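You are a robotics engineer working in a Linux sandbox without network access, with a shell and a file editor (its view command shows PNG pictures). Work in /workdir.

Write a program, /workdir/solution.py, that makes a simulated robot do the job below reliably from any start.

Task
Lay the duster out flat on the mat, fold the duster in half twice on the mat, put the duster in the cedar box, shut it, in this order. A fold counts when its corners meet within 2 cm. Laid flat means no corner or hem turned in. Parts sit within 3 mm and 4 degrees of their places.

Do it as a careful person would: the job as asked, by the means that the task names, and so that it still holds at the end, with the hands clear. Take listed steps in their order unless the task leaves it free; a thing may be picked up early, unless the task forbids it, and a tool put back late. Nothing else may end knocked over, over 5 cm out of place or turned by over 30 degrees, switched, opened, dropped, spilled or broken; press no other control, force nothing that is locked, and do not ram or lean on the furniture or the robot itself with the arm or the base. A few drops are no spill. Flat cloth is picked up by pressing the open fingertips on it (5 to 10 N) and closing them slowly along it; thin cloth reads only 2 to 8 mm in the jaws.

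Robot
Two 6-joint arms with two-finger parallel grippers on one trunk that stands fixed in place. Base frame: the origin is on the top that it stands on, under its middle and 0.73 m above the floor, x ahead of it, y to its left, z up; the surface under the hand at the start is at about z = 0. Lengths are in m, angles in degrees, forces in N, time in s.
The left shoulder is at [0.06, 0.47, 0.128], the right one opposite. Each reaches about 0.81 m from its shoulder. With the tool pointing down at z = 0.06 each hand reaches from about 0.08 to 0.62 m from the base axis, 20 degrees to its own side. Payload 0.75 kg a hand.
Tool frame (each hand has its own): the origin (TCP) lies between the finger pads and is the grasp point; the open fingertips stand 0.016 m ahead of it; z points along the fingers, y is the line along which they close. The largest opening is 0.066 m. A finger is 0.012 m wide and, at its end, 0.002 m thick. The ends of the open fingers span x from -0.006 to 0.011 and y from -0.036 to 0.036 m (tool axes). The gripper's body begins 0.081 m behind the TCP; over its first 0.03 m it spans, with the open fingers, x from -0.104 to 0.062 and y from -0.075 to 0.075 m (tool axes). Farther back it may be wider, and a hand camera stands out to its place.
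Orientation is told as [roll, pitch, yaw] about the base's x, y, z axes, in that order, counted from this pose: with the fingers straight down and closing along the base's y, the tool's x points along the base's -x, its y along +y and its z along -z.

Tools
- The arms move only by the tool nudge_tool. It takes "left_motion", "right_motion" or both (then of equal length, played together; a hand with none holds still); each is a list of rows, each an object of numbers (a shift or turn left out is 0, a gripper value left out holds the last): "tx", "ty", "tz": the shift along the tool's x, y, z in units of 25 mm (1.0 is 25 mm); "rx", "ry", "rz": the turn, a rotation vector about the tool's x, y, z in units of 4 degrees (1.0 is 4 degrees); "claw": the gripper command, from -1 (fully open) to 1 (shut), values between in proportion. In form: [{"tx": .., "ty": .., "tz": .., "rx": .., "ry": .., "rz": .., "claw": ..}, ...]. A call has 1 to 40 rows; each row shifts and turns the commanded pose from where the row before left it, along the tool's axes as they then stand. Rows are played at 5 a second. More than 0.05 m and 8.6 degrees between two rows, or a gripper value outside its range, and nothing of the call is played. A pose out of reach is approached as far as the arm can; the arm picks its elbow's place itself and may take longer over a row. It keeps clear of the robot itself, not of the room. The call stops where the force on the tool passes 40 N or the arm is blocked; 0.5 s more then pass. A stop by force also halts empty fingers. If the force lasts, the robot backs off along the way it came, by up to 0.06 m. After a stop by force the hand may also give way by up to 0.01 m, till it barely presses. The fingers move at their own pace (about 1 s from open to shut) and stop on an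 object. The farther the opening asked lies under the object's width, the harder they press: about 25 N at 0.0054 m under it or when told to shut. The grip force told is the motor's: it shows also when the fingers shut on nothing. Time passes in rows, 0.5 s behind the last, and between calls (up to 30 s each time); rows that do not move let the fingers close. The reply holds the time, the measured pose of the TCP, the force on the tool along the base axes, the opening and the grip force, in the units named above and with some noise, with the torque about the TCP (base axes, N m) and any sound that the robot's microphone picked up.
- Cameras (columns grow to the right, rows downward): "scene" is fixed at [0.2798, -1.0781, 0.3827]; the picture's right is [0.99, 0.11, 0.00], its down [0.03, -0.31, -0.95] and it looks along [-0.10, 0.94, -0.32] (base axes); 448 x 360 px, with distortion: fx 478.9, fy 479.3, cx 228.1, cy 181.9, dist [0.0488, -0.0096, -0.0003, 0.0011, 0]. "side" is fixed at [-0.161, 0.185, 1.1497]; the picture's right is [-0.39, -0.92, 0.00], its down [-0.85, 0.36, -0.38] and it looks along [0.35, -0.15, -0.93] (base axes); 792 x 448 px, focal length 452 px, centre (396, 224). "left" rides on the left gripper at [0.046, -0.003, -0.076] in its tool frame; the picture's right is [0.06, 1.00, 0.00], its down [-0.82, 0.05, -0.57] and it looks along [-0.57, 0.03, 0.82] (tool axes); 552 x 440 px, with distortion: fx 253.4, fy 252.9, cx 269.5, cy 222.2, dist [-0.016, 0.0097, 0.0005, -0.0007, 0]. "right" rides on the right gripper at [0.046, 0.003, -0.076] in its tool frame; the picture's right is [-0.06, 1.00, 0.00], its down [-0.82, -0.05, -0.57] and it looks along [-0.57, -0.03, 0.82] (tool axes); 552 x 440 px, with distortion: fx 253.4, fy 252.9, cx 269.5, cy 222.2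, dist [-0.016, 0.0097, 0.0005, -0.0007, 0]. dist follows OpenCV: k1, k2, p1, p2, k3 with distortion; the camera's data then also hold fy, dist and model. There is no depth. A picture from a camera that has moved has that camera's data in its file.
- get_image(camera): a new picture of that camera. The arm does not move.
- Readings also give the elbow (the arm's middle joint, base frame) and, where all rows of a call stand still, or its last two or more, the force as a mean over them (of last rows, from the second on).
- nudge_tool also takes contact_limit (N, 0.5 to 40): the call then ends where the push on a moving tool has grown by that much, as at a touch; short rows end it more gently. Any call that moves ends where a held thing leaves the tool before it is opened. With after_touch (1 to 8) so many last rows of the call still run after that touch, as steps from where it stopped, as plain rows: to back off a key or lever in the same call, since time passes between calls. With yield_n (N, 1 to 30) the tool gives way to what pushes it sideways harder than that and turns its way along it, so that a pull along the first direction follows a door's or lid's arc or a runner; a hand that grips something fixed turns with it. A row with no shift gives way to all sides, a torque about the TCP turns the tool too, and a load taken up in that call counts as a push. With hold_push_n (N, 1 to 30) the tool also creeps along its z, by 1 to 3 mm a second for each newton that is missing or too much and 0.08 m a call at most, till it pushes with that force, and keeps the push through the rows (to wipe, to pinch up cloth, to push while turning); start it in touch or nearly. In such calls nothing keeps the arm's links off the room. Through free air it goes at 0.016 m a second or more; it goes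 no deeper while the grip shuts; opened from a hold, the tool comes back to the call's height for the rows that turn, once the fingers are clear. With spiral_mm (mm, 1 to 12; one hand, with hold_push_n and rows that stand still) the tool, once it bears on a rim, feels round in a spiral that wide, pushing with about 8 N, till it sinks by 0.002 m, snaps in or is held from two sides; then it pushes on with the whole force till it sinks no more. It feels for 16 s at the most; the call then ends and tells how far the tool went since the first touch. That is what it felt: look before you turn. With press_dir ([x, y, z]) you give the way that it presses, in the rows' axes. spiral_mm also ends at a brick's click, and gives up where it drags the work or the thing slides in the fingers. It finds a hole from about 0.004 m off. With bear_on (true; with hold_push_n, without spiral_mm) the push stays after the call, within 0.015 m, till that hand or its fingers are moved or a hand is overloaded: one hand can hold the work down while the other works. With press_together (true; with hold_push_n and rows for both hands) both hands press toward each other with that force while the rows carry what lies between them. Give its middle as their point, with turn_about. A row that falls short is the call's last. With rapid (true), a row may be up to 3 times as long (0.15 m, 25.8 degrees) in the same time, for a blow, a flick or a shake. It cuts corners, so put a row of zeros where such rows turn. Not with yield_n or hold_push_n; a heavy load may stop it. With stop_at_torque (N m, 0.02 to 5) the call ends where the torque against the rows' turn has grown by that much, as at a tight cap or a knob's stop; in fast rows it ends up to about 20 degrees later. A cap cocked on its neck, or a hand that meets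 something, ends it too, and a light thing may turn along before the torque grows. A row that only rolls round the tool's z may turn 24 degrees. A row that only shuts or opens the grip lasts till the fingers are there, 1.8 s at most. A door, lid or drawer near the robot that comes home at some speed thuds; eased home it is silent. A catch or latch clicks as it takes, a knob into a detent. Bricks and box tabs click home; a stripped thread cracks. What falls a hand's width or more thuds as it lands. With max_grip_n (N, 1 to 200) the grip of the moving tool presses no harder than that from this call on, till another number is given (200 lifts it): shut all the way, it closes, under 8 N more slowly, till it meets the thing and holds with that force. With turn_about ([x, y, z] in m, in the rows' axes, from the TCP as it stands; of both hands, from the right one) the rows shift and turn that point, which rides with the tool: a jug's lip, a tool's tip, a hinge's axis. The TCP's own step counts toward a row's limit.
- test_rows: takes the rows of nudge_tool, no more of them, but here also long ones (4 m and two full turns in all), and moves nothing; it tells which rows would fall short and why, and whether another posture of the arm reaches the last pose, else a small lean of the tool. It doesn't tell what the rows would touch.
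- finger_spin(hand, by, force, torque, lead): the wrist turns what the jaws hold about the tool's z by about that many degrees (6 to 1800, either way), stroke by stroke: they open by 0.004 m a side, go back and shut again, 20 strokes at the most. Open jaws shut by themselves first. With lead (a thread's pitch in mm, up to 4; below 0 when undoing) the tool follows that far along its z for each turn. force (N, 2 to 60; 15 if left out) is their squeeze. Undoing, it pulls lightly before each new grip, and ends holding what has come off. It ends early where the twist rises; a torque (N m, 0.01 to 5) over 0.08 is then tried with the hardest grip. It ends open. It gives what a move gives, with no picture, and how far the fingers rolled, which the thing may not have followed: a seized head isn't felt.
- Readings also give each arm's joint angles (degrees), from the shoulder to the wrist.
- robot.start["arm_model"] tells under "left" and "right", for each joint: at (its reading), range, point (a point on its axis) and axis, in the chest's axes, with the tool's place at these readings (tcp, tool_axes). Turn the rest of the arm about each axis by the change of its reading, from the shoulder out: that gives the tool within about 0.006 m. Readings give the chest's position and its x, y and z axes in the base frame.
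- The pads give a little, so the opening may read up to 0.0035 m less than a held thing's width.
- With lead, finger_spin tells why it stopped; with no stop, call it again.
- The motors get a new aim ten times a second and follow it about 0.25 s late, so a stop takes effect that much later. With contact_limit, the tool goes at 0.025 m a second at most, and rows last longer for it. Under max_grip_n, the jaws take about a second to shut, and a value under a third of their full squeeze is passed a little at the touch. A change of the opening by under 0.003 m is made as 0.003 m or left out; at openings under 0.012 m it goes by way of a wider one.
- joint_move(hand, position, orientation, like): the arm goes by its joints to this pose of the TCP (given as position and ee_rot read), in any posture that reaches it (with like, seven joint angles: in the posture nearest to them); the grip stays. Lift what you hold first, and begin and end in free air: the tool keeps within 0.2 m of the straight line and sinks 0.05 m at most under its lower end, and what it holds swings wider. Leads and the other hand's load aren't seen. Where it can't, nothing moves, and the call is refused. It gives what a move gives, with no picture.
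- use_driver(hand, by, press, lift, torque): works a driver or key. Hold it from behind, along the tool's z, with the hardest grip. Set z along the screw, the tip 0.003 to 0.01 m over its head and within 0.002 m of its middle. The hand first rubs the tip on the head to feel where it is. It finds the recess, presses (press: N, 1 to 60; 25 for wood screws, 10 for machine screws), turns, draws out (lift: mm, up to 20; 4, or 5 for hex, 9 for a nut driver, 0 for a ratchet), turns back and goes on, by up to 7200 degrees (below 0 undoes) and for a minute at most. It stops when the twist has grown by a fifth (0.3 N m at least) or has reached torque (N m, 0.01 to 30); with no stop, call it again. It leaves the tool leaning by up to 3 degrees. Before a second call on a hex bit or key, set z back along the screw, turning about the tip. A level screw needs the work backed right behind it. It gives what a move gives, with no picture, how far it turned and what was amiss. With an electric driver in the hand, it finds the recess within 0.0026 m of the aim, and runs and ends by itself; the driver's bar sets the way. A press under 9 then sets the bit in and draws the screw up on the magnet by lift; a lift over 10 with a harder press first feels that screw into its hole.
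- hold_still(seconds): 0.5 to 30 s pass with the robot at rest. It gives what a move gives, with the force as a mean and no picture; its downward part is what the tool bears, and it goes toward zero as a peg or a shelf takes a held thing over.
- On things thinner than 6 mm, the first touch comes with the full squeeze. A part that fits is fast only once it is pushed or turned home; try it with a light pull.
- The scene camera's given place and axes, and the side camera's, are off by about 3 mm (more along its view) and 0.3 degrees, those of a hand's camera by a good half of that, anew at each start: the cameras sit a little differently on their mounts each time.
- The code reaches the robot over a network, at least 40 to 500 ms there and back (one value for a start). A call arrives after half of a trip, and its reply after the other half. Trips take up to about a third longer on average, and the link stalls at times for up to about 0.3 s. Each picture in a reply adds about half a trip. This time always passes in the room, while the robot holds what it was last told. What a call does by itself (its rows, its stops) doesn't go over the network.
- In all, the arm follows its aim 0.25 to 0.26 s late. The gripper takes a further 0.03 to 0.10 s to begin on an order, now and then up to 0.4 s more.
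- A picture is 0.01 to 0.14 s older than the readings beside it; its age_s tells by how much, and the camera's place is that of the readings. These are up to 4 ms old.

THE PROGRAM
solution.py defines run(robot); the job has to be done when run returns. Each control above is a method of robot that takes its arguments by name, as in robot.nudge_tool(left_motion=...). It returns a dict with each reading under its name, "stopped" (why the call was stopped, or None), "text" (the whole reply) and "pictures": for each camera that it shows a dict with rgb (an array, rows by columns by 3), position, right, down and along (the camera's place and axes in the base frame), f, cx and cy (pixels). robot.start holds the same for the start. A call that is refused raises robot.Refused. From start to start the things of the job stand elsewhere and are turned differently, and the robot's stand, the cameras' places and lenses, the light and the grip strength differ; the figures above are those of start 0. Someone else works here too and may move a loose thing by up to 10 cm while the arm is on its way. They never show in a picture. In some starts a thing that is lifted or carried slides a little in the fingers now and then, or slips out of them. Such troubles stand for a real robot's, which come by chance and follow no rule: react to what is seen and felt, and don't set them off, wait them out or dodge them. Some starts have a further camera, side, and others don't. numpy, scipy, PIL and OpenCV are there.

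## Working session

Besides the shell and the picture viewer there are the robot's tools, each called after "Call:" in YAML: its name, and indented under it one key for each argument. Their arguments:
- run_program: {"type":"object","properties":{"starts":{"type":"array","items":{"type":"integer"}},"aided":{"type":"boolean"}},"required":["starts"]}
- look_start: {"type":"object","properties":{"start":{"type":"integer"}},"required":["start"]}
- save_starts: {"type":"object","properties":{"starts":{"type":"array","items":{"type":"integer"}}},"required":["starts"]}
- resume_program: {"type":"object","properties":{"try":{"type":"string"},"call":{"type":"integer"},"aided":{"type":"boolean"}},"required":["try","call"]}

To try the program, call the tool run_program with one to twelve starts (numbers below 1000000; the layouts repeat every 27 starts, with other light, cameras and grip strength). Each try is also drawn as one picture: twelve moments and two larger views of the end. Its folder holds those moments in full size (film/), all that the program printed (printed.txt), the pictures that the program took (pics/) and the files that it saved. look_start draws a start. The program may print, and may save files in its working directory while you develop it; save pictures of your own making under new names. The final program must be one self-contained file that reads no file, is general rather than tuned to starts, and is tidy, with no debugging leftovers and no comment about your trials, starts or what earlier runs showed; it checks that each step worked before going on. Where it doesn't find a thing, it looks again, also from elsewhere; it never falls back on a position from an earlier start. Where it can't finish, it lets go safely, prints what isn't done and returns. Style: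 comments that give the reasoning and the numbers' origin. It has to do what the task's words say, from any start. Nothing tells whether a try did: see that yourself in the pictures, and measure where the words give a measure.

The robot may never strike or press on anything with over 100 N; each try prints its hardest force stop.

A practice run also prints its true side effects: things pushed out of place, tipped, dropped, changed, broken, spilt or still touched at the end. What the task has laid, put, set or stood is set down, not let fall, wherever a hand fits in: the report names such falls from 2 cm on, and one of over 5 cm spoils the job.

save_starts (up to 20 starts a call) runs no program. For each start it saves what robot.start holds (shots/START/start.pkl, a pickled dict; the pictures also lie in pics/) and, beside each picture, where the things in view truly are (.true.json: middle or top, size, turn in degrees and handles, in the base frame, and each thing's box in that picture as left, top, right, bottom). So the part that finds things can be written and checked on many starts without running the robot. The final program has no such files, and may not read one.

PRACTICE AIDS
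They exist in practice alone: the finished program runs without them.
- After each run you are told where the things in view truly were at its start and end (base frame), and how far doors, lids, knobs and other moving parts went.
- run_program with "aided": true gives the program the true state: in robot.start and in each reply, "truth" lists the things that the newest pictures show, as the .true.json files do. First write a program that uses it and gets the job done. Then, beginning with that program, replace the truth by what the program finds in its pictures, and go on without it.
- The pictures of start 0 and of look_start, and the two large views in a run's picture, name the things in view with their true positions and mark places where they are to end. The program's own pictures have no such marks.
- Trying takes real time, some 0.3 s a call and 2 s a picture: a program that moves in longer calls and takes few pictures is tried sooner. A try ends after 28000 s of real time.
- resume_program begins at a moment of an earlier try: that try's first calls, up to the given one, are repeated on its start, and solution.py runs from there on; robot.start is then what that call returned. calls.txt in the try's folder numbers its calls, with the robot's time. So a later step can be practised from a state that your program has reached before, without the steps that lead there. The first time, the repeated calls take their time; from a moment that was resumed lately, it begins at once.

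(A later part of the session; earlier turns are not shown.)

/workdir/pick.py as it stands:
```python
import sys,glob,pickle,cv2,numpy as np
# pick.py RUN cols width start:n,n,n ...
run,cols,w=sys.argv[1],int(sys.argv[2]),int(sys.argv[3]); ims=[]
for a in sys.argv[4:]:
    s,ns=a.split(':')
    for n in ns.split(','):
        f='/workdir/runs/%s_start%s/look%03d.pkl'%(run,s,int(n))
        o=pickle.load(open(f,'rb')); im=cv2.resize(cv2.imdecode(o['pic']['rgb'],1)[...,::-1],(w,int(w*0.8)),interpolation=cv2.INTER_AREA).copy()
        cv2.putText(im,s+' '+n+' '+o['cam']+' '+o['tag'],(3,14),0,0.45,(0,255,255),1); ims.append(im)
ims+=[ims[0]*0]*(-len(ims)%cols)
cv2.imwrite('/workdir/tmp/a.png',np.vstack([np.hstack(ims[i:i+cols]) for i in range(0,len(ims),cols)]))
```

```bash
cd /workdir && cat tmp/f2.py; for s in 72 78; do echo == $s; awk '/PLAN TurnOver/{p=1} p' runs/097_start$s/log.txt | cut -c1-260 | head -60; done
```

```text
import sys,re,glob,numpy as np
I=lambda x: np.round(x).astype(int).tolist()
for run in [a for a in sys.argv[1:] if a[0]!='-']:
  for d in sorted(glob.glob('/workdir/runs/%s_start*'%run),key=lambda d:int(d.split('start')[-1])):
    try: L=open(d+'/log.txt').read().split('\n')
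    except: continue
    c1=None
    for l in L:
        if l.startswith('QUAD') and ' F1 ' in l[:14] and 'GAPS' in l:
            c1=np.array(eval(re.search(r'(\[\[.*\]\])',l).group(1))); o=np.argsort(c1[:,0]); N,F=o[:2],o[2:]
            N=sorted(N,key=lambda i:c1[i,2]); F=sorted(F,key=lambda i:c1[i,2])
        if c1 is None: continue
        if l.startswith('ACT scoop'): cs=np.array(eval(re.findall(r'(\[\[.*?\]\])',l)[-1])); tips=np.array(eval(re.findall(r'(\[\[.*?\]\])',l)[0]))
        if l.startswith('ACT shift'):
            sh,tg,tip=[np.array(eval(x)) for x in re.findall(r'(\[[-\d, ]+\])',l)[:3]]; cl=np.array(eval(re.search(r'(\[\[.*\]\])',l).group(1)))
        if l.startswith('QUAD') and ' F2 ' in l[:14] and 'GAPS' in l:
            c=np.array(eval(re.search(r'(\[\[.*\]\])',l).group(1))); g=eval(re.search(r'GAPS (\[.*?\])',l).group(1))
            m=lambda c,k: c[k,:2].mean(0)
            print(run,d.split('start')[-1],'G',max(g),'shift',I(sh),'seen-true',I(tg+sh-m(cl,N)),'N moves',I(m(c,N)-m(cl,N)),'hold',I(m(cs,F)-tips[1,:2]),'F-seen',I(m(c,F)-tg-sh),'| F-N',I(m(c,F)-m(c,N)),'a',I(c1[N[1]]-c1[N[0]])[:2],I(c[N[1]]-c[N[0]]),'b',I(c1[F[1]]-c1[F[0]])[:2],I(cs[F[1]]-cs[F[0]])[:2],I(c[F[1]]-c[F[0]]))
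            c1=None
== 72
PLAN TurnOver tried 1 tests 1 cpu 0.1 0
 #207 t431.2 l 11 [0.3016, -0.0552, 0.0419] [-0.5, -28.7, -1.6] F [0.6, -3.3, 4.1] w 0.0297 0.1   
 #208 t432.6 l 2 [0.303, -0.0572, 0.0394] [-1.8, -29.2, -0.4] F [-0.7, -0.5, 2.2] w 0.0297 0.2   
 #209 t434.8 l 6 [0.3029, -0.0566, 0.0265] [-2.0, -29.2, -0.2] F [0.76, -3.63, 4.3] w 0.0297 0.0   
 #210 t436.7 l 5 [0.3041, -0.0585, 0.0189] [-2.4, -29.6, -0.1] F [-0.08, -2.21, 6.84] w 0.0294 0.0   
 #211 t438.4 l 4 [0.3042, -0.0586, 0.0188] [-2.4, -29.6, -0.1] F [-1.05, 0.94, 8.21] w 0.0294 0.1   
 #212 t440.2 l 4 [0.3044, -0.0589, 0.0187] [-2.4, -29.8, -0.1] F [-4.16, 11.56, 9.81] w 0.0294 0.1   
 #213 t443.2 l 8 [0.3049, -0.0714, 0.019] [-2.4, -29.8, -0.2] F [-4.38, 15.66, 7.72] w 0.0 24.8   
 #214 look 33 right scooped
ACT scoop False [0.0, 0.0659] tips [[314, -75, 7], [269, -274, 192]] plan [[311, -77], [315, -159]] [[72, -171, 5], [70, -169, 4], [339, -190, 3], [344, -189, 6]] t443 #214
 #215 t445.2 l 2 [0.3036, -0.0695, 0.0192] [-1.7, -29.2, -0.2] F [-4.6, 16.7, 0.4] w 0.0 25.1   
 #216 t447.6 l 4 [0.3038, -0.0694, 0.0193] [-1.6, -29.2, -0.2] F [-3.91, 15.52, 1.58] w 0.04 0.1   
 #217 t449.6 l 5 [0.3026, -0.0678, 0.0933] [0.6, -28.6, -1.6] F [1.3, -0.9, -7.0] w 0.04 0.0   
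 #220 t453.7 l 10 [0.2677, 0.2714, 0.2156] [-0.4, 0.6, -47.4] F [7.2, -7.8, 3.1] w 0.0659 0.0   
 #220 t453.7 r 10 [0.2075, -0.2366, 0.3065] [5.1, -8.6, 86.1] F [1.3, 0.9, -6.9] w 0.0659 0.0   
 #221 look 34 right 
 #223 t457.8 r 7 [0.0551, -0.068, 0.2397] [3.1, 12.9, 87.8] F [0.1, -15.8, -7.8] w 0.0659 0.0   
 #224 look 35 right 
QUAD 10 F2 t458 #224 open 0.52 mid [209, -121] sides [271, 133, 278, 136] diag [305, 307] blunt [4, 4, 7, 6] tip [117, 115, 126, 111] stray 5 true sides [1, 266, 6, 271] diag [265, 272] open 0.51 top 0.011 z[4, 3, 6, 4] GAPS [2, 266, 7, 271, 265, 272] [[69, -1
 #225 t461.4 r 9 [0.2659, -0.2712, 0.2098] [3.4, 3.1, 46.1] F [8.7, 7.4, 5.5] w 0.0659 0.1   
PLAN TurnOver tried 1 tests 1 cpu 0.1 0
 #227 t465.2 l 11 [0.3041, -0.067, 0.0414] [-0.8, -28.6, -4.9] F [0.8, -3.4, 4.3] w 0.03 0.0   
 #228 t466.5 l 2 [0.306, -0.0696, 0.0402] [-1.9, -29.2, -4.0] F [-0.5, 0.2, 4.2] w 0.03 0.1   
 #229 t468.7 l 6 [0.3059, -0.07, 0.0265] [-2.1, -29.2, -3.9] F [0.47, -3.51, 4.25] w 0.03 0.1   
 #230 t470.6 l 5 [0.3067, -0.0708, 0.019] [-2.5, -29.5, -3.7] F [0.12, -3.43, 6.86] w 0.03 0.0   
 #231 t472.3 l 4 [0.3069, -0.071, 0.0189] [-2.5, -29.7, -3.7] F [-1.01, 0.67, 7.93] w 0.03 0.0   
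 #232 t474.1 l 4 [0.307, -0.0712, 0.0189] [-2.6, -29.7, -3.7] F [-1.66, 2.32, 8.33] w 0.0297 0.0   
 #233 t475.9 l 4 [0.3074, -0.0719, 0.0187] [-2.9, -29.9, -3.5] F [-0.12, -2.82, 9.89] w 0.0297 0.0   
 #234 t483.2 l 8 [0.3079, -0.0838, 0.019] [-2.6, -30.2, -3.8] F [-4.26, 13.76, 8.29] w 0.0 3.4   
 #235 look 36 right scooped
ACT scoop False [0.0, 0.0659] tips [[316, -88, 7], [269, -273, 190]] plan [[313, -90], [309, -172]] [[69, -169, 6], [68, -167, 5], [334, -205, 3], [339, -204, 6]] t483 #235
 #236 t485.3 l 2 [0.3061, -0.0815, 0.019] [-1.8, -29.5, -4.0] F [-2.6, 14.0, 1.8] w 0.0 0.3   
 #237 t487.7 l 4 [0.3063, -0.0804, 0.0197] [-1.2, -29.4, -4.0] F [-4.97, 18.58, 1.49] w 0.04 0.0   
 #238 t489.7 l 5 [0.3052, -0.0812, 0.0958] [0.4, -28.8, -5.3] F [1.1, 0.5, -5.6] w 0.04 0.0   
 #241 t494.0 l 10 [0.2674, 0.2713, 0.2152] [-0.3, 0.9, -47.2] F [7.9, -8.8, 2.6] w 0.0659 0.0   
 #241 t494.0 r 10 [0.0948, -0.1264, 0.3141] [-3.5, 31.5, -3.6] F [-4.4, -10.9, -9.9] w 0.0659 0.1   
 #242 look 37 right 
QUAD 11 F2 t494 #242 open 0.52 mid [209, -128] sides [272, 133, 282, 136] diag [308, 307] blunt [4, 3, 9, 5] tip [117, 115, 126, 106] stray 6 true sides [1, 267, 6, 271] diag [265, 272] open 0.51 top 0.011 z[4, 6, 6, 4] GAPS [2, 267, 7, 271, 265, 272] [[65, -1
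 #243 t497.9 r 10 [0.2654, -0.2709, 0.21] [3.7, 3.2, 46.3] F [8.0, 6.9, 5.0] w 0.0659 0.0   
PLAN TurnOver tried 1 tests 1 cpu 0.2 0
 #245 t502.0 l 12 [0.3086, -0.0816, 0.0396] [-0.8, -28.6, -9.2] F [0.0, -2.8, 4.4] w 0.03 0.0   
 #246 t503.4 l 2 [0.3114, -0.0815, 0.0353] [-1.0, -28.9, -8.8] F [-4.9, 18.9, 1.2] w 0.03 0.1   
 #247 t505.6 l 6 [0.3124, -0.0847, 0.0294] [-1.8, -29.2, -7.9] F [-1.91, 6.26, 2.72] w 0.03 0.1   
 #248 t507.5 l 5 [0.3133, -0.0859, 0.0193] [-1.9, -29.3, -7.8] F [-1.09, 1.83, 4.48] w 0.03 0.1   
 #249 t509.2 l 4 [0.3138, -0.0867, 0.0192] [-2.1, -29.5, -7.6] F [1.24, -5.97, 5.92] w 0.03 0.0   
 #250 t511.0 l 4 [0.314, -0.0874, 0.019] [-2.4, -29.7, -7.5] F [1.73, -7.99, 7.53] w 0.0297 0.1   
 #251 t512.7 l 4 [0.314, -0.0874, 0.019] [-2.4, -29.8, -7.5] F [-1.49, 1.69, 8.25] w 0.0297 0.1   
 #252 t514.4 l 4 [0.314, -0.0875, 0.019] [-2.4, -29.8, -7.5] F [-1.08, 2.36, 8.1] w 0.0297 0.0   
 #253 t516.2 l 4 [0.3141, -0.0876, 0.019] [-2.4, -29.8, -7.5] F [-1.66, 3.19, 8.46] w 0.0297 0.1   
 #254 t518.0 l 4 [0.3141, -0.0877, 0.019] [-2.4, -29.8, -7.5] F [-1.84, 2.93, 9.02] w 0.0297 0.0   
 #255 t521.0 l 8 [0.3137, -0.1, 0.0191] [-2.7, -30.1, -7.6] F [-5.54, 18.73, 7.5] w 0.0 26.0   
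 #256 look 38 right scooped
ACT scoop False [0.0, 0.0659] tips [[322, -105, 7], [270, -273, 191]] plan [[317, -106], [305, -186]] [[65, -165, 6], [64, -164, 5], [326, -223, 3], [331, -221, 6]] t521 #256
 #257 t523.0 l 2 [0.3133, -0.0985, 0.019] [-2.2, -29.8, -7.8] F [0.3, 2.2, 1.5] w 0.0 25.5   
 #258 t525.3 l 4 [0.3157, -0.0958, 0.0192] [-1.8, -29.5, -7.6] F [-0.07, 3.49, 2.74] w 0.0397 0.1   
 #259 t527.4 l 5 [0.3127, -0.0988, 0.0961] [0.0, -28.7, -9.1] F [-1.2, 3.4, -5.3] w 0.04 0.0   
 #262 t531.5 l 11 [0.2699, 0.2704, 0.2144] [-0.4, 0.6, -47.4] F [5.9, -6.6, 2.4] w 0.0659 0.0   
 #262 t531.5 r 11 [0.2063, -0.2485, 0.3071] [5.2, -8.9, 86.2] F [0.7, 1.6, -6.7] w 0.0659 0.0   
 #263 look 39 right 
 #265 t535.4 r 6 [0.1082, -0.0978, 0.3091] [4.5, -7.3, 87.1] F [-1.9, -11.1, -7.4] w 0.0659 0.0   
== 78
PLAN TurnOver tried 1 tests 1 cpu 0.2 0
 #150 t243.7 l 11 [0.3006, -0.0471, 0.0513] [-3.2, -27.5, 1.5] F [-0.3, -2.3, 4.2] w 0.0301 0.0   
 #151 t244.8 l 2 [0.2999, -0.0415, 0.0421] [-2.1, -27.5, 0.9] F [-0.1, -5.6, 3.3] w 0.0301 0.1   
 #152 t246.7 l 6 [0.3005, -0.0411, 0.0307] [-2.4, -27.6, 1.0] F [-0.15, -1.74, 4.23] w 0.0301 0.0   
 #153 t248.4 l 5 [0.301, -0.0424, 0.0205] [-2.6, -27.7, 1.1] F [-0.32, -1.43, 5.67] w 0.0297 0.1   
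 #154 t249.9 l 4 [0.3012, -0.0425, 0.0204] [-2.6, -27.8, 1.1] F [-2.81, 6.85, 6.91] w 0.0297 0.0   
 #155 t251.4 l 4 [0.3014, -0.043, 0.0202] [-2.6, -27.9, 1.3] F [-3.98, 11.82, 7.73] w 0.0297 0.1   
 #156 t252.9 l 4 [0.3014, -0.0432, 0.0202] [-2.6, -27.9, 1.3] F [-4.59, 13.81, 8.15] w 0.0297 0.1   
 #157 t254.3 l 4 [0.3016, -0.0435, 0.0202] [-2.7, -28.0, 1.4] F [-4.87, 13.33, 9.21] w 0.0297 0.1   
 #158 t255.8 l 4 [0.3019, -0.0436, 0.0201] [-2.7, -28.0, 1.4] F [-4.7, 12.39, 9.12] w 0.0297 0.0   
 #159 t257.3 l 4 [0.302, -0.0437, 0.02] [-2.8, -28.0, 1.5] F [-2.95, 5.77, 10.65] w 0.0297 0.0   
 #160 t264.4 l 8 [0.3045, -0.0573, 0.0201] [-2.8, -28.2, 1.5] F [-2.21, 5.86, 10.61] w 0.0042 7.6   
 #161 t266.5 l 4 [0.3008, -0.0563, 0.0247] [-1.7, -27.2, 1.1] F [-0.7, 2.5, -2.2] w 0.0018 32.9   
 #162 t271.0 r 19 [0.3943, -0.1519, 0.0494] [6.8, -50.9, 154.7] F [-16.1, -8.9, 2.5] w 0.0661 0.0   
 #163 t274.0 l 11 [0.3011, -0.102, 0.1186] [-16.2, -26.5, 7.4] F [-4.8, 20.2, -3.3] w 0.0018 32.7   
 #164 t275.1 l 2 [0.3004, -0.1027, 0.1176] [-16.1, -26.6, 7.3] F [1.3, -6.8, 4.1] w 0.0018 33.2   
 #164 t275.1 r 2 [0.396, -0.1501, 0.0486] [5.1, -50.7, 156.1] F [-3.8, -2.7, 1.2] w 0.0661 0.1   
 #165 t276.2 r 2 [0.3961, -0.1501, 0.0486] [5.0, -50.7, 156.1] F [1.2, 1.5, -0.1] w 0.0661 0.0   
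 #166 look 31 right ramp
LEG ramp [314, -104, 101] [378, -149, 20] [[93, -146, 3], [100, -147, 1], [366, -144, 1], [360, -161, 1]]
 #167 t278.2 l 5 [0.3006, -0.102, 0.1148] [-15.3, -26.6, 7.0] F [-1.0, 2.4, 2.0] w 0.0018 32.8   
 #167 t278.2 r 5 [0.3574, -0.1497, 0.0446] [6.9, -51.1, 153.9] F [16.7, 9.7, -5.2] w 0.0661 0.1   
 #168 t281.9 l 14 [0.3026, -0.0553, 0.0381] [-28.7, -25.0, 14.2] F [3.6, -13.6, -2.6] w 0.0018 33.3   
 #168 t281.9 r 14 [0.3413, -0.1398, 0.0605] [55.9, -2.1, 55.5] F [13.1, 7.2, -5.7] w 0.0661 0.2   
 #169 t283.1 l 2 [0.3038, -0.0555, 0.044] [-29.5, -24.8, 14.9] F [3.5, -15.3, -4.8] w 0.0018 33.1   
 #169 t283.1 r 2 [0.3424, -0.1391, 0.0642] [55.4, -2.5, 55.1] F [15.0, 6.9, -5.1] w 0.0661 0.0   
 #170 look 32 right leg
LEG [315, -61, 28] [320, -137, 34] [[93, -146, 3], [100, -147, 1], [360, -168, 3], [337, -184, 1]]
 #171 t285.9 r 9 [0.3584, -0.1503, 0.0537] [55.1, -3.1, 54.4] F [-12.19, -5.87, 1.9] w 0.0 25.6   
 #172 t287.8 r 4 [0.3593, -0.1499, 0.0539] [55.0, -3.2, 54.5] F [-11.33, -5.39, 2.2] w 0.0199 0.2   
 #173 t289.6 r 6 [0.3898, -0.1711, 0.0867] [55.2, -4.0, 55.1] F [-14.0, -5.5, 0.7] w 0.0199 0.1   
 #174 look 33 right scooped
ACT scoop False [0.0018, 0.0199] tips [[315, -61, 28], [369, -166, 56]] plan [[315, -57], [326, -144]] [[93, -146, 3], [100, -147, 1], [362, -166, 3], [339, -183, 1]] t290 #174
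 #175 t291.2 r 3 [0.3955, -0.169, 0.0476] [54.8, -4.1, 55.0] F [-1.1, 0.0, 4.1] w 0.0199 0.1   
 #176 t293.3 l 4 [0.3041, -0.0554, 0.0451] [-30.0, -24.5, 15.1] F [3.77, -13.41, -4.0] w 0.0395 0.0   
 #176 t293.3 r 4 [0.395, -0.1692, 0.0458] [54.9, -4.1, 54.6] F [1.45, 0.99, 4.01] w 0.0395 0.0   
 #177 t295.1 l 5 [0.3044, -0.0534, 0.1137] [-29.1, -24.5, 14.8] F [0.7, -1.0, -6.9] w 0.0395 0.1   
 #177 t295.1 r 5 [0.3907, -0.1737, 0.1264] [55.9, -2.9, 55.9] F [-0.2, 0.6, -6.7] w 0.0399 0.0   
 #180 t298.8 l 12 [0.266, 0.2642, 0.22] [-3.0, -3.0, -50.0] F [6.8, -6.4, 2.8] w 0.0658 0.1   
 #180 t298.8 r 12 [0.1036, -0.1047, 0.3174] [0.6, 34.5, 0.4] F [0.1, 0.8, -5.3] w 0.0661 0.0   
 #181 look 34 right 
QUAD 7 F2 t299 #181 open 0.49 mid [234, -102] sides [278, 140, 237, 139] diag [278, 306] blunt [6, 31, 6, 2] tip [117, 123, 94, 111] stray 22 true sides [7, 265, 28, 252] diag [272, 245] open 0.48 top 0.035 z[3, 1, 2, 1] GAPS [7, 265, 28, 252, 272, 245] [[93, 
PRINT Gave up: the fold's corners do not meet.  Not done: fold it again; put it in the box; shut the box.
 #182 t301.9 r 10 [0.2599, -0.2655, 0.2148] [6.9, 0.5, 47.3] F [7.8, 8.4, 4.5] w 0.0661 0.1   
END t302 #182
```

```bash
cd /workdir && cat devh.py; cat src/60_hands.py
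```

```text
import os, pickle, builtins, time, traceback
np.set_printoptions(precision=4,suppress=True,linewidth=200,legacy='1.25')
LOG=open('log.txt','a',buffering=1)
def log(*a): builtins.print(*a,file=LOG)
def print(*a): builtins.print(*a); log('PRINT',*a)
START=int(os.getcwd().split('start')[-1].split('_')[0])
mm=lambda x: np.round(np.asarray(x,float)*1000).astype(int).tolist()
class Spy:
    """wraps the robot: logs every call and keeps pictures"""
    def __init__(s,robot): s.r=robot; s.start=robot.start; s.Refused=robot.Refused; s.n=0; s.calls=0; s.truth={t['name']:t for t in robot.start.get('truth',[])}; s.last=robot.start; s.job=None; s.tag=''; s.outs=0; s.kind='start'; s.tests=0
    def __getattr__(s,name):
        def call(**kw):
            r=getattr(s.r,name)(**kw); s.calls+=1
            for t in r.get('truth',[]): s.truth[t['name']]=t
            if name=='get_image':
                s.n+=1; pic=dict(r['pictures'][kw['camera']]); pic['rgb']=cv2.imencode('.png',pic['rgb'])[1]; j=s.job
                pickle.dump(dict(cam=kw['camera'],pic=pic,read={k:v for k,v in s.last.items() if k not in('pictures','truth')},truth=dict(s.truth),tag=s.tag,model=s.start['arm_model'],
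                    errors={a.name:a.errors for a in j.rig.arms} if j else None,grey={a.name:a.grey for a in j.rig.arms} if j else None,mat=j.scout.calibration.mat if j else None),open('look%03d.pkl'%s.n,'wb'))
                log(' #%d look %d %s'%(s.calls,s.n,kw['camera']),s.tag)
            elif name=='test_rows':
                s.tests+=1
                if 'short' in r['text']: log(' #%d test'%s.calls,r['text'][:260].replace('\n',' | '))
            elif 'left_position' in r:
                s.last=r
                for h in('left','right'):
                    if h+'_motion' in kw or kw.get('hand')==h:
                        log(' #%d t%.1f'%(s.calls,r['t']),h[0],len(kw.get(h+'_motion',[])),r[h+'_position'],r[h+'_ee_rot'],'F',r.get(h+'_mean force',r[h+'_ft_force']),'w',r[h+'_width'],r[h+'_finger_force'],{k:v for k,v in kw.items() if 'motion' not in k} or '',('STOP '+r['stopped'][:110]) if r['stopped'] else '',[l[:150] for l in r['text'].split('\n') if 'short' in l or 'sound' in l or 'heard' in l] or '')
            return r
        return call
    def mine(s,P):
        m=s.job.scout.calibration.mat
        return (np.asarray(P,float)-[0.158,-0.131,0])@(spin('z',wrap(bearing(m[:3,0]),90))).T+m[:3,3]
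    def corners(s): return s.mine(s.truth['duster']['own_corners']) if 'duster' in s.truth else None
    def now(s): return 't%.0f #%d'%(s.last.get('t',0),s.calls)
SPY=None
def patch(owner,name):
    def deco(f):
        old=getattr(owner,name); setattr(owner,name,lambda *a,**k: f(old,*a,**k)); return f
    return deco
@patch(Outline,'add')
def _(old,o,view): o.__dict__.setdefault('looks',[]).append(SPY.n); return old(o,view)
@patch(Quad,'__init__')
def _(old,q,o):
    old(q,o); SPY.outs+=1; c=SPY.corners(); d=SPY.truth.get('duster',{})
    tr=''
    if c is not None: tr='true sides %s diag %s open %s top %s'%(mm([norm((c[i]-c[(i+1)%4])[:2]) for i in range(4)]),mm([norm((c[0]-c[2])[:2]),norm((c[1]-c[3])[:2])]),d['lies_open'],d['top_z'])+' z%s'%mm([c[np.linalg.norm(c[:,:2]-k,axis=1).argmin(),2] for k in q.corners])+(' GAPS %s %s'%(gaps(),mm(c)) if SPY.kind in('F1','F2','box') else '')
    log('QUAD',SPY.outs,SPY.kind,SPY.now(),'open %.2f'%o.openness,'mid',mm(q.middle),'sides',mm(q.sides),'diag',mm(q.diagonals),'blunt',mm(q.blunt),'tip',[int(o.angles(0.01)[(i+np.arange(-8,9))%len(o.rim)].min()) for i in np.linalg.norm(o.rim[:,None]-q.corners,axis=2).argmin(0)],'stray',mm(q.stray),tr)
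    pickle.dump(dict(rim=o.rim,truth=c,tag=SPY.kind,looks=list(o.looks),open=o.openness,height=o.height,quad=q.corners,duster=d,call=SPY.calls),open('out%03d.pkl'%SPY.outs,'wb'))
def mark(pts):
    if not SPY.outs: return
    f='out%03d.pkl'%SPY.outs; o=pickle.load(open(f,'rb')); o['marks']=pts; pickle.dump(o,open(f,'wb'))
@patch(Job,'next_move')
def _(old,job,q,*a):
    o=q.outline; log('HEMS',[(round(d,1),int(norm(o.rim[a]-o.rim[b])*1000),int(bearing(o.rim[b]-o.rim[a]))) for d,a,b in o.hems()[:4]])
    kind,plan=old(job,q,*a); SPY.kind=kind; return kind,plan
_ff=first_feasible
def first_feasible(rig,makers,wooden=None):
    t0=time.process_time(); n=[0]; k=SPY.tests
    def count():
        for m in makers: n[0]+=1; yield m
    p=_ff(rig,count(),wooden); log('PLAN',type(p).__name__,'tried',n[0],'tests',SPY.tests-k,'cpu %.1f'%(time.process_time()-t0),mm(getattr(p,'end',0)))
    if hasattr(p,'grips'): mark([g.spot for g in p.grips.values()])
    return p
@patch(Lay,'carry')
def _(old,p,rig,*a):
    ok=old(p,rig,*a); log('ACT',SPY.kind,ok,mm([a.width*10 for a in p.grips]),SPY.now())
    if not ok: SPY.kind+='-x'
    return ok
@patch(Lay,'take')
def _(old,p,rig,*a):
    ok=old(p,rig,*a)
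    if not ok: log('ACT',SPY.kind,'missed',mm([a.width*10 for a in p.grips]),SPY.now()); SPY.kind+='-m'
    return ok
@patch(Job,'make_move')
def _(old,job,*a):
    try: return old(job,*a)
    except Trouble as t: log('TROUBLE',t,SPY.now()); SPY.kind+='-t'; raise
@patch(Wipe,'carry')
def _(old,p,rig): old(p,rig); log('ACT',SPY.kind,SPY.now())
@patch(Job,'fold')
def _(old,job,q,folds,*a): SPY.kind='F1' if folds is first_folds else 'F2'; log('STEP',SPY.kind,SPY.now()); return old(job,q,folds,*a)
@patch(Job,'stow')
def _(old,job,q): SPY.kind='box'; log('STEP stow',SPY.now()); return old(job,q)
@patch(Job,'shut')
def _(old,job): log('STEP shut',SPY.now()); return old(job)
@patch(Stow,'take')
def _(old,p,rig):
    mark([p.nip[1]]); ok=old(p,rig); shot('left','bite'); log('ACT bite',ok,rig.left.width,mm(rig.left.tip),gaps() if SPY.corners() is not None else '',SPY.now()); return ok
@patch(Shut,'take')
def _(old,p,rig):
    h=old(p,rig); log('ACT knob',h is not None,p.arm.width,SPY.now()); return h
@patch(Scout,'find')
def _(old,s,name,*a):
    f=old(s,name,*a); t=SPY.truth.get('cedar '+name); log('FOUND',name,np.round(f[0]*1000,1),np.round(f[1:],4),(np.round(SPY.mine(t['centre'])*1000,1),t['yaw'],t['tilt']) if t else '',SPY.now()); return f
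@patch(Scout,'calibrate')
def _(old,s):
    old(s); c=s.calibration; log('CAL',[c.count(a) for a in s.rig.arms],mm(c.mat[:2,3]),round(bearing(c.mat[:3,0]),1),[a.grey for a in s.rig.arms],SPY.now())
    pickle.dump(({a.name:a.errors for a in s.rig.arms},c.mat,SPY.start['arm_model'],{a.name:a.grey for a in s.rig.arms}),open('/workdir/tmp/cal%d.pkl'%START,'wb'))
@patch(Job,'__init__')
def _(old,job,robot): old(job,robot); SPY.job=job
def TP(x,y,z,yaw,lean=0): return tip_pose(vec(x,y,z),attitude(yaw,lean))
def rejob(boot='cal'):
    errors,mat,model,*grey=pickle.load(open('/workdir/tmp/%s%d.pkl'%(boot,START),'rb'))
    st=dict(SPY.start)
    if 'left_position' not in st: st.update(SPY.hold_still(seconds=0.5))
    st['arm_model']=model; SPY.start=st; SPY.last=st; job=Job(SPY); job.scout.calibration.mat=mat
    for a in job.rig.arms: a.errors=errors[a.name]; a.grey=grey[0][a.name] if grey else None; a.view.pose=a.camera_pose(a.view.angles,a.view.told); a.view.tool=a.pose
    return job
def shot(cam='scene',tag=''):
    SPY.tag=tag; SPY.get_image(camera=cam); SPY.tag=''
_run=run
def main(): _run(SPY)
def run(robot):
    global SPY
    SPY=Spy(robot)
    try: main()
    except Exception: log('CRASH',traceback.format_exc())
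    log('END',SPY.now())
_pinch=pinch
def pinch(rig,grips,bite):
    fold=SPY.kind=='F1'; c0=SPY.corners()
    ok=_pinch(rig,grips,bite)
    if fold and c0 is not None:
        SPY.tag='pinched'; rig.look(rig.right); SPY.tag=''
        c=SPY.corners(); o=np.argsort(c0[:,0]+0.1*c0[:,1])
        log('PINCHED',[(mm((a.tip-vec(g.spot,0))*10),round(np.degrees(np.arcsin(a.pose[2,1])),1)) for a,g in grips.items()],[(a.width,SPY.last[a.name+'_finger_force']) for a in grips],'spots',mm([g.spot for g in grips.values()]),'corners',mm(c0[o,:2]),'moved',mm((c-c0)[o,:2]))
    return ok
@patch(Rig,'follow')
def _(old,rig,stages,**k):
    r=old(rig,stages,**k)
    if SPY.kind=='F1' and holding(rig.arms) and SPY.corners() is not None:
        shot(tag='held'); c=SPY.corners(); log('HELD',mm([a.tip for a in rig.arms]),[a.width for a in rig.arms],mm(c))
    return r

def gaps():
    c=SPY.corners(); return c is not None and mm([norm(c[i]-c[j]) for i,j in ((0,1),(1,2),(2,3),(3,0),(0,2),(1,3))])

def pairs():
    c=SPY.corners(); return mm(c) if c is not None else None
@patch(TurnOver,'take')
def _(old,p,rig):
    ok=old(p,rig); shot('right','scooped'); log('ACT scoop',ok,[a.width for a in rig.arms],'tips',mm([a.tip for a in rig.arms]),'plan',mm([p.starts[a] for a in rig.arms]),pairs(),SPY.now()); return ok
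@patch(TurnOver,'corner_shift')
def _(old,p,view,e):
    r=old(p,view,e); log('ACT shift',mm(r),'target',mm(p.target),'tip',mm(SPY.job.rig.right.tip),pairs()); return r
@patch(TurnOver,'carry')
def _(old,p,rig):
    ok=old(p,rig); log('ACT turned',ok,SPY.now()); return ok
_mv=Rig.move
def _move(rig,ways,speed=0.18,*a,**k):
    r=_mv(rig,ways,speed,*a,**k)
    if SPY.kind=='F2' and speed==0.0351 and LEGS: shot('right','leg'); log('LEG',mm(rig.left.tip),mm(rig.right.tip),pairs())
    return r
Rig.move=_move; LEGS=True
@patch(Brush,'carry')
def _(old,p,rig): old(p,rig); log('ACT',SPY.kind,SPY.now())

_scoop=scoop
def scoop(rig,arm,*a):
    ok=_scoop(rig,arm,*a)
    if SPY.kind=='box': log('ACT nip',ok,arm.width)
    return ok
_shut_beak=shut_beak
def shut_beak(rig,arm):
    if SPY.kind=='F2': shot('right','leg'); log('LEG',mm(rig.left.tip),mm(rig.right.tip),pairs())
    return _shut_beak(rig,arm)
@patch(Rig,'settle')
def _(old,rig,goals,within=0.0015,tries=3):
    r=old(rig,goals,within,tries)
    if SPY.kind=='F2' and within==0.002 and len(goals)==2: shot('right','ramp'); log('LEG ramp',mm(rig.left.tip),mm(rig.right.tip),pairs())
    return r
# ---------------------------------------------------------------- handling cloth

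PINCH_PUSH = 7.0    # newtons; within the 5 to 10 that flat cloth calls for


class Grip:
    """Where and how a hand pinches; 'slide' is the way it moves to keep one finger on its spot."""

    def __init__(self, spot, R, slide=(0.0, 0.0), floor=0.0):
        self.spot, self.R, self.slide, self.floor = vec(spot), R, vec(slide), floor

    def pose(self, height):
        return tip_pose(vec(self.spot, self.floor + height), self.R)

    def shut(self, bite):
        """The same grip once the fingers have closed."""
        return Grip(self.spot + self.slide * (bite - 0.008) / 2, self.R, self.slide, self.floor)

    def touch_height(self):
        """A leaning finger lands on a corner 8 mm from its middle; the cloth is 1 mm thick."""
        return self.floor + 0.001 + 0.008 * np.sqrt(1 - self.R[2, 2] ** 2)


def grips_at(arm, spot, closing, slide=(0.0, 0.0), floor=0.0, leans=None):
    """The ways to pinch here along this direction, with the easiest first."""
    facing = bearing(spot - arm.shoulder[:2])
    yaws = sorted((bearing(closing) + 90, bearing(closing) - 90), key=lambda yaw: abs(wrap(yaw - facing)))
    for yaw in yaws:
        for lean in leans or (0, 10, -10, 20, -20, 30, -30, 38):
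            grip = Grip(spot, attitude(yaw, lean), slide, floor)
            if all(arm.reaches(grip.pose(z)) for z in (0.0, 0.03)):
                yield grip
                break


def hold(arms, rows):
    return {arm: [(None, None)] * rows for arm in arms}


def approach(rig, poses):
    """The stages that bring hands down to {arm: pose} from 7 cm above."""
    above = {arm: arm.toward(tip_of(pose) + 0.07 * UP, pose[:3, :3]) for arm, pose in poses.items()}
    return rig.route(above) + [poses]


def hover(grips):
    return {arm: grip.pose(0.03) for arm, grip in grips.items()}


def come_to(rig, poses, opening):
    stopped = rig.follow(approach(rig, poses), speed=0.24, opening=opening)
    if stopped:
        raise Trouble(f"a hand was stopped on its way: {stopped}")
    rig.settle(poses, within=0.002, tries=1)


def touch_down(rig, grips, push):
    """Sets the hovering fingertips on their spots with this force.

    The joints' friction shows in the force, so it is counted from what it reads on the way down.
    """
    def sink(shifts, shares):
        rig.play({arm: [(shifted(arm.aim, shift * share), None) for share in shares] + [(None, None)] * 3
                  for arm, shift in shifts.items()})

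    sink({arm: UP * (grip.floor + 0.014 - arm.tip[2]) for arm, grip in grips.items()}, (0.4, 0.8, 1.0))
    # A stretched arm may have bounced back at the end, and then reads less than its 3 N or more.
    idle = {arm: max(arm.force[2], 3.0) for arm in grips}
    sink({arm: vec(0.8 * (grip.spot - arm.tip[:2]), grip.touch_height() - 0.001 - arm.tip[2])
          for arm, grip in grips.items()}, (0.6, 1.0))
    for _ in range(9):
        # The arm gives about 1 mm for 3 N; close to its shoulder it is twice as stiff.
        missing = {arm: push - arm.force[2] + idle[arm] for arm in grips}
        longest = {arm: 0.004 if arm.tip[2] > grip.touch_height() + 0.007 else 0.0016 for arm, grip in grips.items()}
        shifts = {arm: -UP * np.clip(lack / 2500, -0.001, longest[arm]) for arm, lack in missing.items()
                  if not -5 < lack < 1.5}
        if not shifts:
            break
        sink(shifts, (1.0,))


def pinch(rig, grips, bite):
    """Presses the open fingertips on the cloth and closes them slowly; True if all hands hold."""
    come_to(rig, hover(grips), bite)
    touch_down(rig, grips, PINCH_PUSH)
    aims = {arm: arm.aim for arm in grips}
    # The pleat giving way between the fingers can end a call early, so it may take several.
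    for _ in range(5):
        now = min(bite, max(arm.width for arm in grips))
        openings = vec(np.linspace(now, 0, 2 + int(now / 0.005))[1:], 0, 0)
        closed = (bite - np.maximum(openings - 0.003, 0.003)) / 2
        if not rig.play({arm: [(shifted(aims[arm], vec(grip.slide, 0) * way), opening)
                               for way, opening in zip(closed, openings)] for arm, grip in grips.items()}):
            break
    return holding(grips)


def beak(direction, tilt, side):
    """Fingers that point this way, tilted from the vertical, with one of them under the other."""
    return rotation(-vec(across(direction), 0) * np.radians(tilt)) @ attitude(bearing(direction) + side)


def skimming(place, R, opening, height):
    """A beak's pose with its lower fingertip at this height over a place."""
    return tip_pose(vec(place, height) + R[:, 1] * np.sign(R[2, 1]) * opening / 2, R)


def shut_beak(rig, arm):
    """The upper finger comes down on the lower one, which rises just enough to keep off the mat."""
    pose, wide = arm.aim, arm.width
    downward = -pose[:3, 1] * np.sign(pose[2, 1])
    # The cloth giving way between the fingers can end a call early, so it may take several.
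    for _ in range(3):
        openings = vec(np.linspace(min(arm.width, wide), 0, 8)[1:], 0, 0)
        if not rig.play({arm: [(shifted(pose, (downward / 2 + 0.1 * UP) * (wide - now)), now) for now in openings]}):
            break
    return holding([arm])


def scoop(rig, arm, start, end):
    """Brings a hovering beak down to one pose, runs its lower finger to the other and shuts it."""
    rig.move({arm: shifted(arm.aim, start[:3, 3] - arm.pose[:3, 3])}, speed=0.04)
    # The aim stays ahead of the hand by what friction holds it back.  It sinks no further, though:
    # a fingertip that bears on the mat digs in and jumps.
    if rig.move({arm: shifted(end, arm.aim[:3, 3] - start[:3, 3])}, speed=0.035):
        return False
    miss = (end[:3, 3] - arm.pose[:3, 3])[:2]
    if 0.004 < norm(miss) < 0.02:
        rig.move({arm: shifted(arm.aim, vec(0.8 * miss, 0))}, speed=0.035)
    return shut_beak(rig, arm)


def draw_out(rig, arms):
    """Opens the jaws a little and draws the fingers out of the cloth along their own length."""
    rig.play({arm: [(None, max(arm.width, 0.02))] * 4 for arm in arms})
    rig.move({arm: shifted(arm.aim, -0.05 * arm.aim[:3, 2]) for arm in arms}, speed=0.06)


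def holding(arms):
    """Empty jaws read 0 and a pleat of one layer about 2 mm."""
    return all(0.0008 < arm.width < 0.02 for arm in arms)


def at_height(arm, height):
    return arm.toward(vec(tip_of(arm.aim)[:2], height), arm.aim[:3, :3])


def rise(rig, arms, height=0.11):
    low = [arm for arm in arms if arm.tip[2] < height - 0.01]
    if low:
        rig.move({arm: at_height(arm, height) for arm in low}, speed=0.15)


def let_go(rig, arms, lowest=lambda place: 0.015, opening=0.04):
    """Sets down what the hands may hold, opens them and lifts them clear.

    Fingers that still press are eased off first: opening, they would dig in.
    """
    over = {arm: arm.tip[2] - lowest(arm.tip[:2]) for arm in arms}
    off = [arm for arm in arms if arm.tip[2] < 0.007 or (holding([arm]) and over[arm] > 0.015)]
    if off:
        rig.move({arm: at_height(arm, lowest(arm.tip[:2])) for arm in off})
    shut = [arm for arm in arms if arm.width < opening - 0.005]
    if shut:
        rig.jaws(shut, opening, rows=4)
    rise(rig, arms)


def smooth_and_let_go(rig, grips, bite):
    """Opens the fingers while they press lightly, which irons the pleat out again."""
    rig.move({arm: shifted(arm.aim, UP * (Grip((0, 0), arm.pose[:3, :3]).touch_height() + 0.001 - arm.tip[2]))
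              for arm in grips}, speed=0.04)
    openings = vec(0, 0, np.linspace(0.006, bite, 6), bite)
    rig.play({arm: [(shifted(arm.aim, vec(-grip.slide, abs(arm.aim[2, 1])) * opening / 2), opening)
                    for opening in openings]
              for arm, grip in grips.items()}, hold_push_n=3.5)
    rise(rig, grips)


def carried(grips, middle, height, turn=0.0, ahead=None):
    """The hands' poses with their pinches moved as one to this middle, and turned about it.

    The hands keep their lean, unless 'ahead' tells how far the fingers are to point forward.  Side
    by side, they then need 0.18 m between their pinches, and splay by what is missing of that.
    """
    before, poses = np.mean([grip.spot for grip in grips.values()], axis=0), {}
    for arm, grip in grips.items():
        out, R = spin("z", turn)[:2, :2] @ (grip.spot - before), spin("z", turn) @ grip.R
        if ahead is not None:
            yaw, splay = bearing(out * (out @ R[:2, 1])) - 90, max(0.0, 0.09 - norm(out)) / 0.07
            R = rotation(vec(across(unit(out)), 0) * splay) @ attitude(yaw, ahead * heading(yaw)[0])
        poses[arm] = arm.toward(vec(middle + out, height), R)
    return poses


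class Lay:
    """A plan: pinch, lift until the cloth hangs free, then lower it along a line so that it trails."""

    def __init__(self, grips, bite, hang, start, end, turn, ahead=None, drop=0.0):
        self.grips, self.bite, self.start, self.end = grips, bite, start, end
        grips = {arm: grip.shut(bite) for arm, grip in grips.items()}
        self.shut = {arm: grip.pose(0.005) for arm, grip in grips.items()}
        self.order = [self.grips]
        if len(grips) == 2 and hands_gap(*self.shut.values()) < HANDS_APART:
            # Where the hands would meet, the right one pinches first and leans out of the way.
            left, right = grips
            away = rotation(vec(across(unit(grips[right].spot - grips[left].spot)), 0) * np.radians(30))
            grips[right] = Grip(grips[right].spot, away @ grips[right].R, grips[right].slide)
            self.shut[right] = grips[right].pose(0.012)
            self.order = [{arm: self.grips[arm]} for arm in (right, left)]
        self.turned = {arm: Grip(grip.spot, grip.R, spin("z", turn)[:2, :2] @ grip.slide)
                       for arm, grip in grips.items()}
        here = np.mean([grip.spot for grip in grips.values()], axis=0)
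        top = hang + 0.025
        clear = min(top, 0.16)
        self.up = [carried(grips, here, 0.06), carried(grips, here, clear)]
        self.up += [carried(grips, here + (start - here) * share, clear + (top - clear) * min(1, 2 * share),
                            turn * share, None if ahead is None or share < 0.5 else 0)
                    for share in (0.2, 0.4, 0.6, 0.8, 1.0)]
        # The way is longer than the drop.  What is to spare drags the hem just after it has
        # touched, so that it points backward before the rest comes down on it.
        top -= drop
        spare = max(0.0, norm(end - start) - top)
        heights = vec(top, top - 0.03, np.linspace(top - 0.06, 0.035, 4), 0.012)
        ways = top - heights + spare * vec(0, 0.2 + 0.2 * (drop > 0), 0.7, 0.8, 0.9, 1.0, 1.0)
        self.down = [carried(grips, start + (end - start) * share, height, turn, ahead and ahead * share ** 2)
                     for share, height in zip(ways / ways[-1], heights)]

    def stages(self, rig):
        stages = []
        for grips in self.order:
            stages += approach(rig, hover(grips)) + [{arm: grip.pose(-0.003) for arm, grip in grips.items()},
                                                     {arm: self.shut[arm] for arm in grips}]
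        return stages + self.up + self.down

    def take(self, rig):
        *first, last = self.order
        for grips in first:
            if not pinch(rig, grips, self.bite) or rig.move({arm: self.shut[arm] for arm in grips}):
                return False
        return pinch(rig, last, self.bite) and holding(self.grips)

    def carry(self, rig, speed=0.12):
        """True if the cloth stayed in all hands until it lay."""
        if rig.follow(self.up, speed=min(speed, 0.16)) or not holding(self.grips):
            return False
        if speed < 0.24:
            rig.play(hold(self.grips, 3))       # the swing dies down
            return not rig.follow(self.down, speed=speed) and holding(self.grips)
        # A stretched arm hangs up to 2 cm low, and a hem that still lay on the mat would be rolled under.
        rig.play({arm: [(shifted(arm.aim, UP * (pose[2, 3] - arm.pose[2, 3]) * share), None) for share in (0.5, 1, 1)]
                  for arm, pose in self.up[-1].items()})
        return not (rig.follow(self.down[1:-1], speed=speed, rapid=True) or rig.follow(self.down[-1:], speed=0.1))


class Wipe:
    """A plan: drag shut fingertips over the cloth; strokes are {arm: (grip, shift)}."""

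    def __init__(self, strokes):
        self.grips = {arm: grip for arm, (grip, _) in strokes.items()}
        self.shifts = {arm: vec(shift, 0) for arm, (_, shift) in strokes.items()}

    def stages(self, rig):
        return approach(rig, hover(self.grips)) + [
            {arm: shifted(grip.pose(0.005), share * self.shifts[arm]) for arm, grip in self.grips.items()}
            for share in (0, 1)]

    def carry(self, rig):
        come_to(rig, hover(self.grips), 0.0)
        touch_down(rig, self.grips, 3.5)
        shares = vec(0, np.linspace(0, 1, int(max(map(norm, self.shifts.values())) / 0.006) + 2))
        rig.play({arm: [(shifted(arm.aim, shift * share), None) for share in shares]
                  for arm, shift in self.shifts.items()}, hold_push_n=3.5)
        rise(rig, self.grips)


class Brush(Wipe):
    """A plan: the hand without a shift holds the cloth down, and the other one passes just over it."""

    def carry(self, rig):
        holder, arm = sorted(self.grips, key=lambda arm: norm(self.shifts[arm]))
        come_to(rig, hover(self.grips), 0.0)
        touch_down(rig, {holder: self.grips[holder]}, 7.0)
        grip = self.grips[arm]
        rig.sink_toward(arm, grip.pose(grip.touch_height() + 0.008), (0.008, 0.0))
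        # It does not press: that would draw the cloth into ripples.
        rig.move({arm: shifted(arm.aim, self.shifts[arm])}, speed=0.04)
        rise(rig, self.grips)


def clears(stages, wooden):
    """Whether the hands keep over the height of the box wherever it may stand."""
    hand = np.vstack([HAND, [(0, y, TIP_AHEAD) for y in (-0.02, 0.02)]])
    points = np.vstack([placed(hand, pose) for stage in stages for pose in stage.values()])
    return not np.any(wooden(points[:, :2]) & (points[:, 2] < BOX_RIM + 0.006))


def first_feasible(rig, makers, wooden=None):
    """The first plan that the arms can carry out; each maker builds one or raises Trouble."""
    for make in makers:
        try:
            plan = make()
            stages = plan.stages(rig)
        except Trouble:
            continue
        if (wooden is None or clears(stages, wooden)) and rig.allows(stages):
            return plan
    return None
```

```bash
cd /workdir && sed -i 's/^    c1=None$/    c1=None; sh=None/; s/if l.startswith(.QUAD.) and . F2 . in l\[:14\] and .GAPS. in l:/if l.startswith("QUAD") and " F2 " in l[:14] and "GAPS" in l and sh is not None:/' tmp/f2.py && python3 tmp/f2.py 097 095; grep -h "^QUAD.* F1 " runs/097_start7[28]/log.txt | cut -c1-400; python3 pick.py 097 3 520 72:32,33,34 78:30,31,32
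```

```text
097 74 G 9 shift [-9, 18] seen-true [-2, 0] N moves [-4, -2] hold [8, -30] F-seen [0, 3] | F-N [2, 6] a [-6, -1] [-4, -1, 2] b [-6, -6] [-12, -4] [3, -2, -3]
097 77 G 14 shift [-15, 2] seen-true [-1, 0] N moves [-3, -2] hold [20, -31] F-seen [-2, 1] | F-N [0, 3] a [-2, 2] [0, 0, 2] b [1, 8] [3, 4] [1, 2, 1]
097 79 G 19 shift [-12, 13] seen-true [-2, 3] N moves [-5, -2] hold [15, -24] F-seen [-13, 6] | F-N [-10, 12] a [-6, -2] [-4, -1, 2] b [-6, -7] [-6, -2] [4, -2, 0]
097 80 G 16 shift [-16, 18] seen-true [-1, 2] N moves [-2, -2] hold [6, -37] F-seen [8, -2] | F-N [8, 1] a [-1, -1] [0, 0, 2] b [-3, -6] [-7, 0] [1, -4, -8]
097 81 G 12 shift [-10, 12] seen-true [-2, -2] N moves [-2, -3] hold [14, -34] F-seen [-4, 2] | F-N [-4, 2] a [-8, -1] [-6, 0, 2] b [7, 8] [6, 5] [-5, 5, 1]
097 82 G 20 shift [-12, 18] seen-true [-3, 2] N moves [-7, -4] hold [11, -32] F-seen [-6, 1] | F-N [-2, 8] a [-7, 0] [-4, -1, 5] b [-5, -6] [-2, -2] [-1, -6, -11]
097 83 G 29 shift [0, -1] seen-true [-2, -2] N moves [-2, 2] hold [6, -33] F-seen [-19, 7] | F-N [-19, 4] a [-7, -2] [-6, 0, 2] b [-5, -5] [1, 0] [-12, -2, -4]
095 60 G 23 shift [-11, 19] seen-true [1, 0] N moves [-7, 7] hold [7, -32] F-seen [6, -5] | F-N [14, -12] a [-4, -1] [-4, 1, 4] b [-5, -9] [-4, -2] [0, 2, -14]
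095 61 G 16 shift [2, 18] seen-true [-2, 0] N moves [-2, 2] hold [11, -32] F-seen [8, -6] | F-N [8, -8] a [1, -5] [3, -1, 1] b [-9, -6] [-14, 1] [2, 2, -8]
095 62 G 32 shift [-21, 19] seen-true [6, -4] N moves [-2, 8] hold [2, -42] F-seen [8, -12] | F-N [15, -24] a [0, -3] [-1, -2, 2] b [3, 2] [-5, -3] [5, -3, -3]
095 63 G 34 shift [-12, 16] seen-true [-2, 0] N moves [-8, 8] hold [6, -38] F-seen [16, -12] | F-N [20, -20] a [-6, -2] [-6, 0, 2] b [8, 10] [9, 3] [-5, 1, 4]
095 65 G 31 shift [-14, 20] seen-true [-2, 1] N moves [-7, 11] hold [2, -36] F-seen [9, -6] | F-N [14, -16] a [7, -1] [5, 0, 1] b [16, -20] [-3, -2] [-10, -3, -13]
095 67 G 27 shift [-22, 10] seen-true [-6, -2] N moves [-10, 0] hold [22, -32] F-seen [6, -14] | F-N [11, -16] a [6, 6] [5, 3, 12] b [4, -5] [3, 0] [-11, 0, -3]
095 68 G 15 shift [-15, 5] seen-true [4, -4] N moves [2, 4] hold [20, -32] F-seen [0, -8] | F-N [3, -15] a [0, -4] [0, -2, 2] b [-7, -5] [-6, 1] [0, 0, -2]
095 69 G 33 shift [-12, -4] seen-true [3, -11] N moves [-9, 0] hold [18, -32] F-seen [1, -6] | F-N [13, -17] a [2, -20] [0, -19, 0] b [0, -7] [2, 2] [-8, 3, -7]
095 71 G 18 shift [-15, 1] seen-true [0, -2] N moves [-6, 3] hold [24, -26] F-seen [-2, -5] | F-N [4, -10] a [-3, -3] [-2, -3, 2] b [2, 7] [-1, 1] [12, -2, 5]
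QUAD 9 F1 t424 #204 open 0.52 mid [210, -115] sides [274, 134, 277, 136] diag [305, 308] blunt [4, 6, 9, 6] tip [115, 93, 131, 117] stray 7 true sides [3, 269, 6, 272] diag [266, 275] open 0.51 top 0.012 z[5, 5, 5, 4] GAPS [3, 269, 7, 272, 266, 275] [[72, -171, 5], [70, -169, 4], [338, -187, 2], [344, -187, 5]]
QUAD 6 F1 t238 #147 open 0.53 mid [217, -104] sides [278, 139, 276, 136] diag [308, 310] blunt [4, 6, 0, 1] tip [105, 120, 99, 105] stray 4 true sides [7, 272, 13, 274] diag [279, 267] open 0.52 top 0.02 z[3, 5, 1, 1] GAPS [7, 272, 14, 274, 279, 267] [[77, -171, 3], [84, -170, 1], [356, -161, 1], [351, -173, 5]]
```

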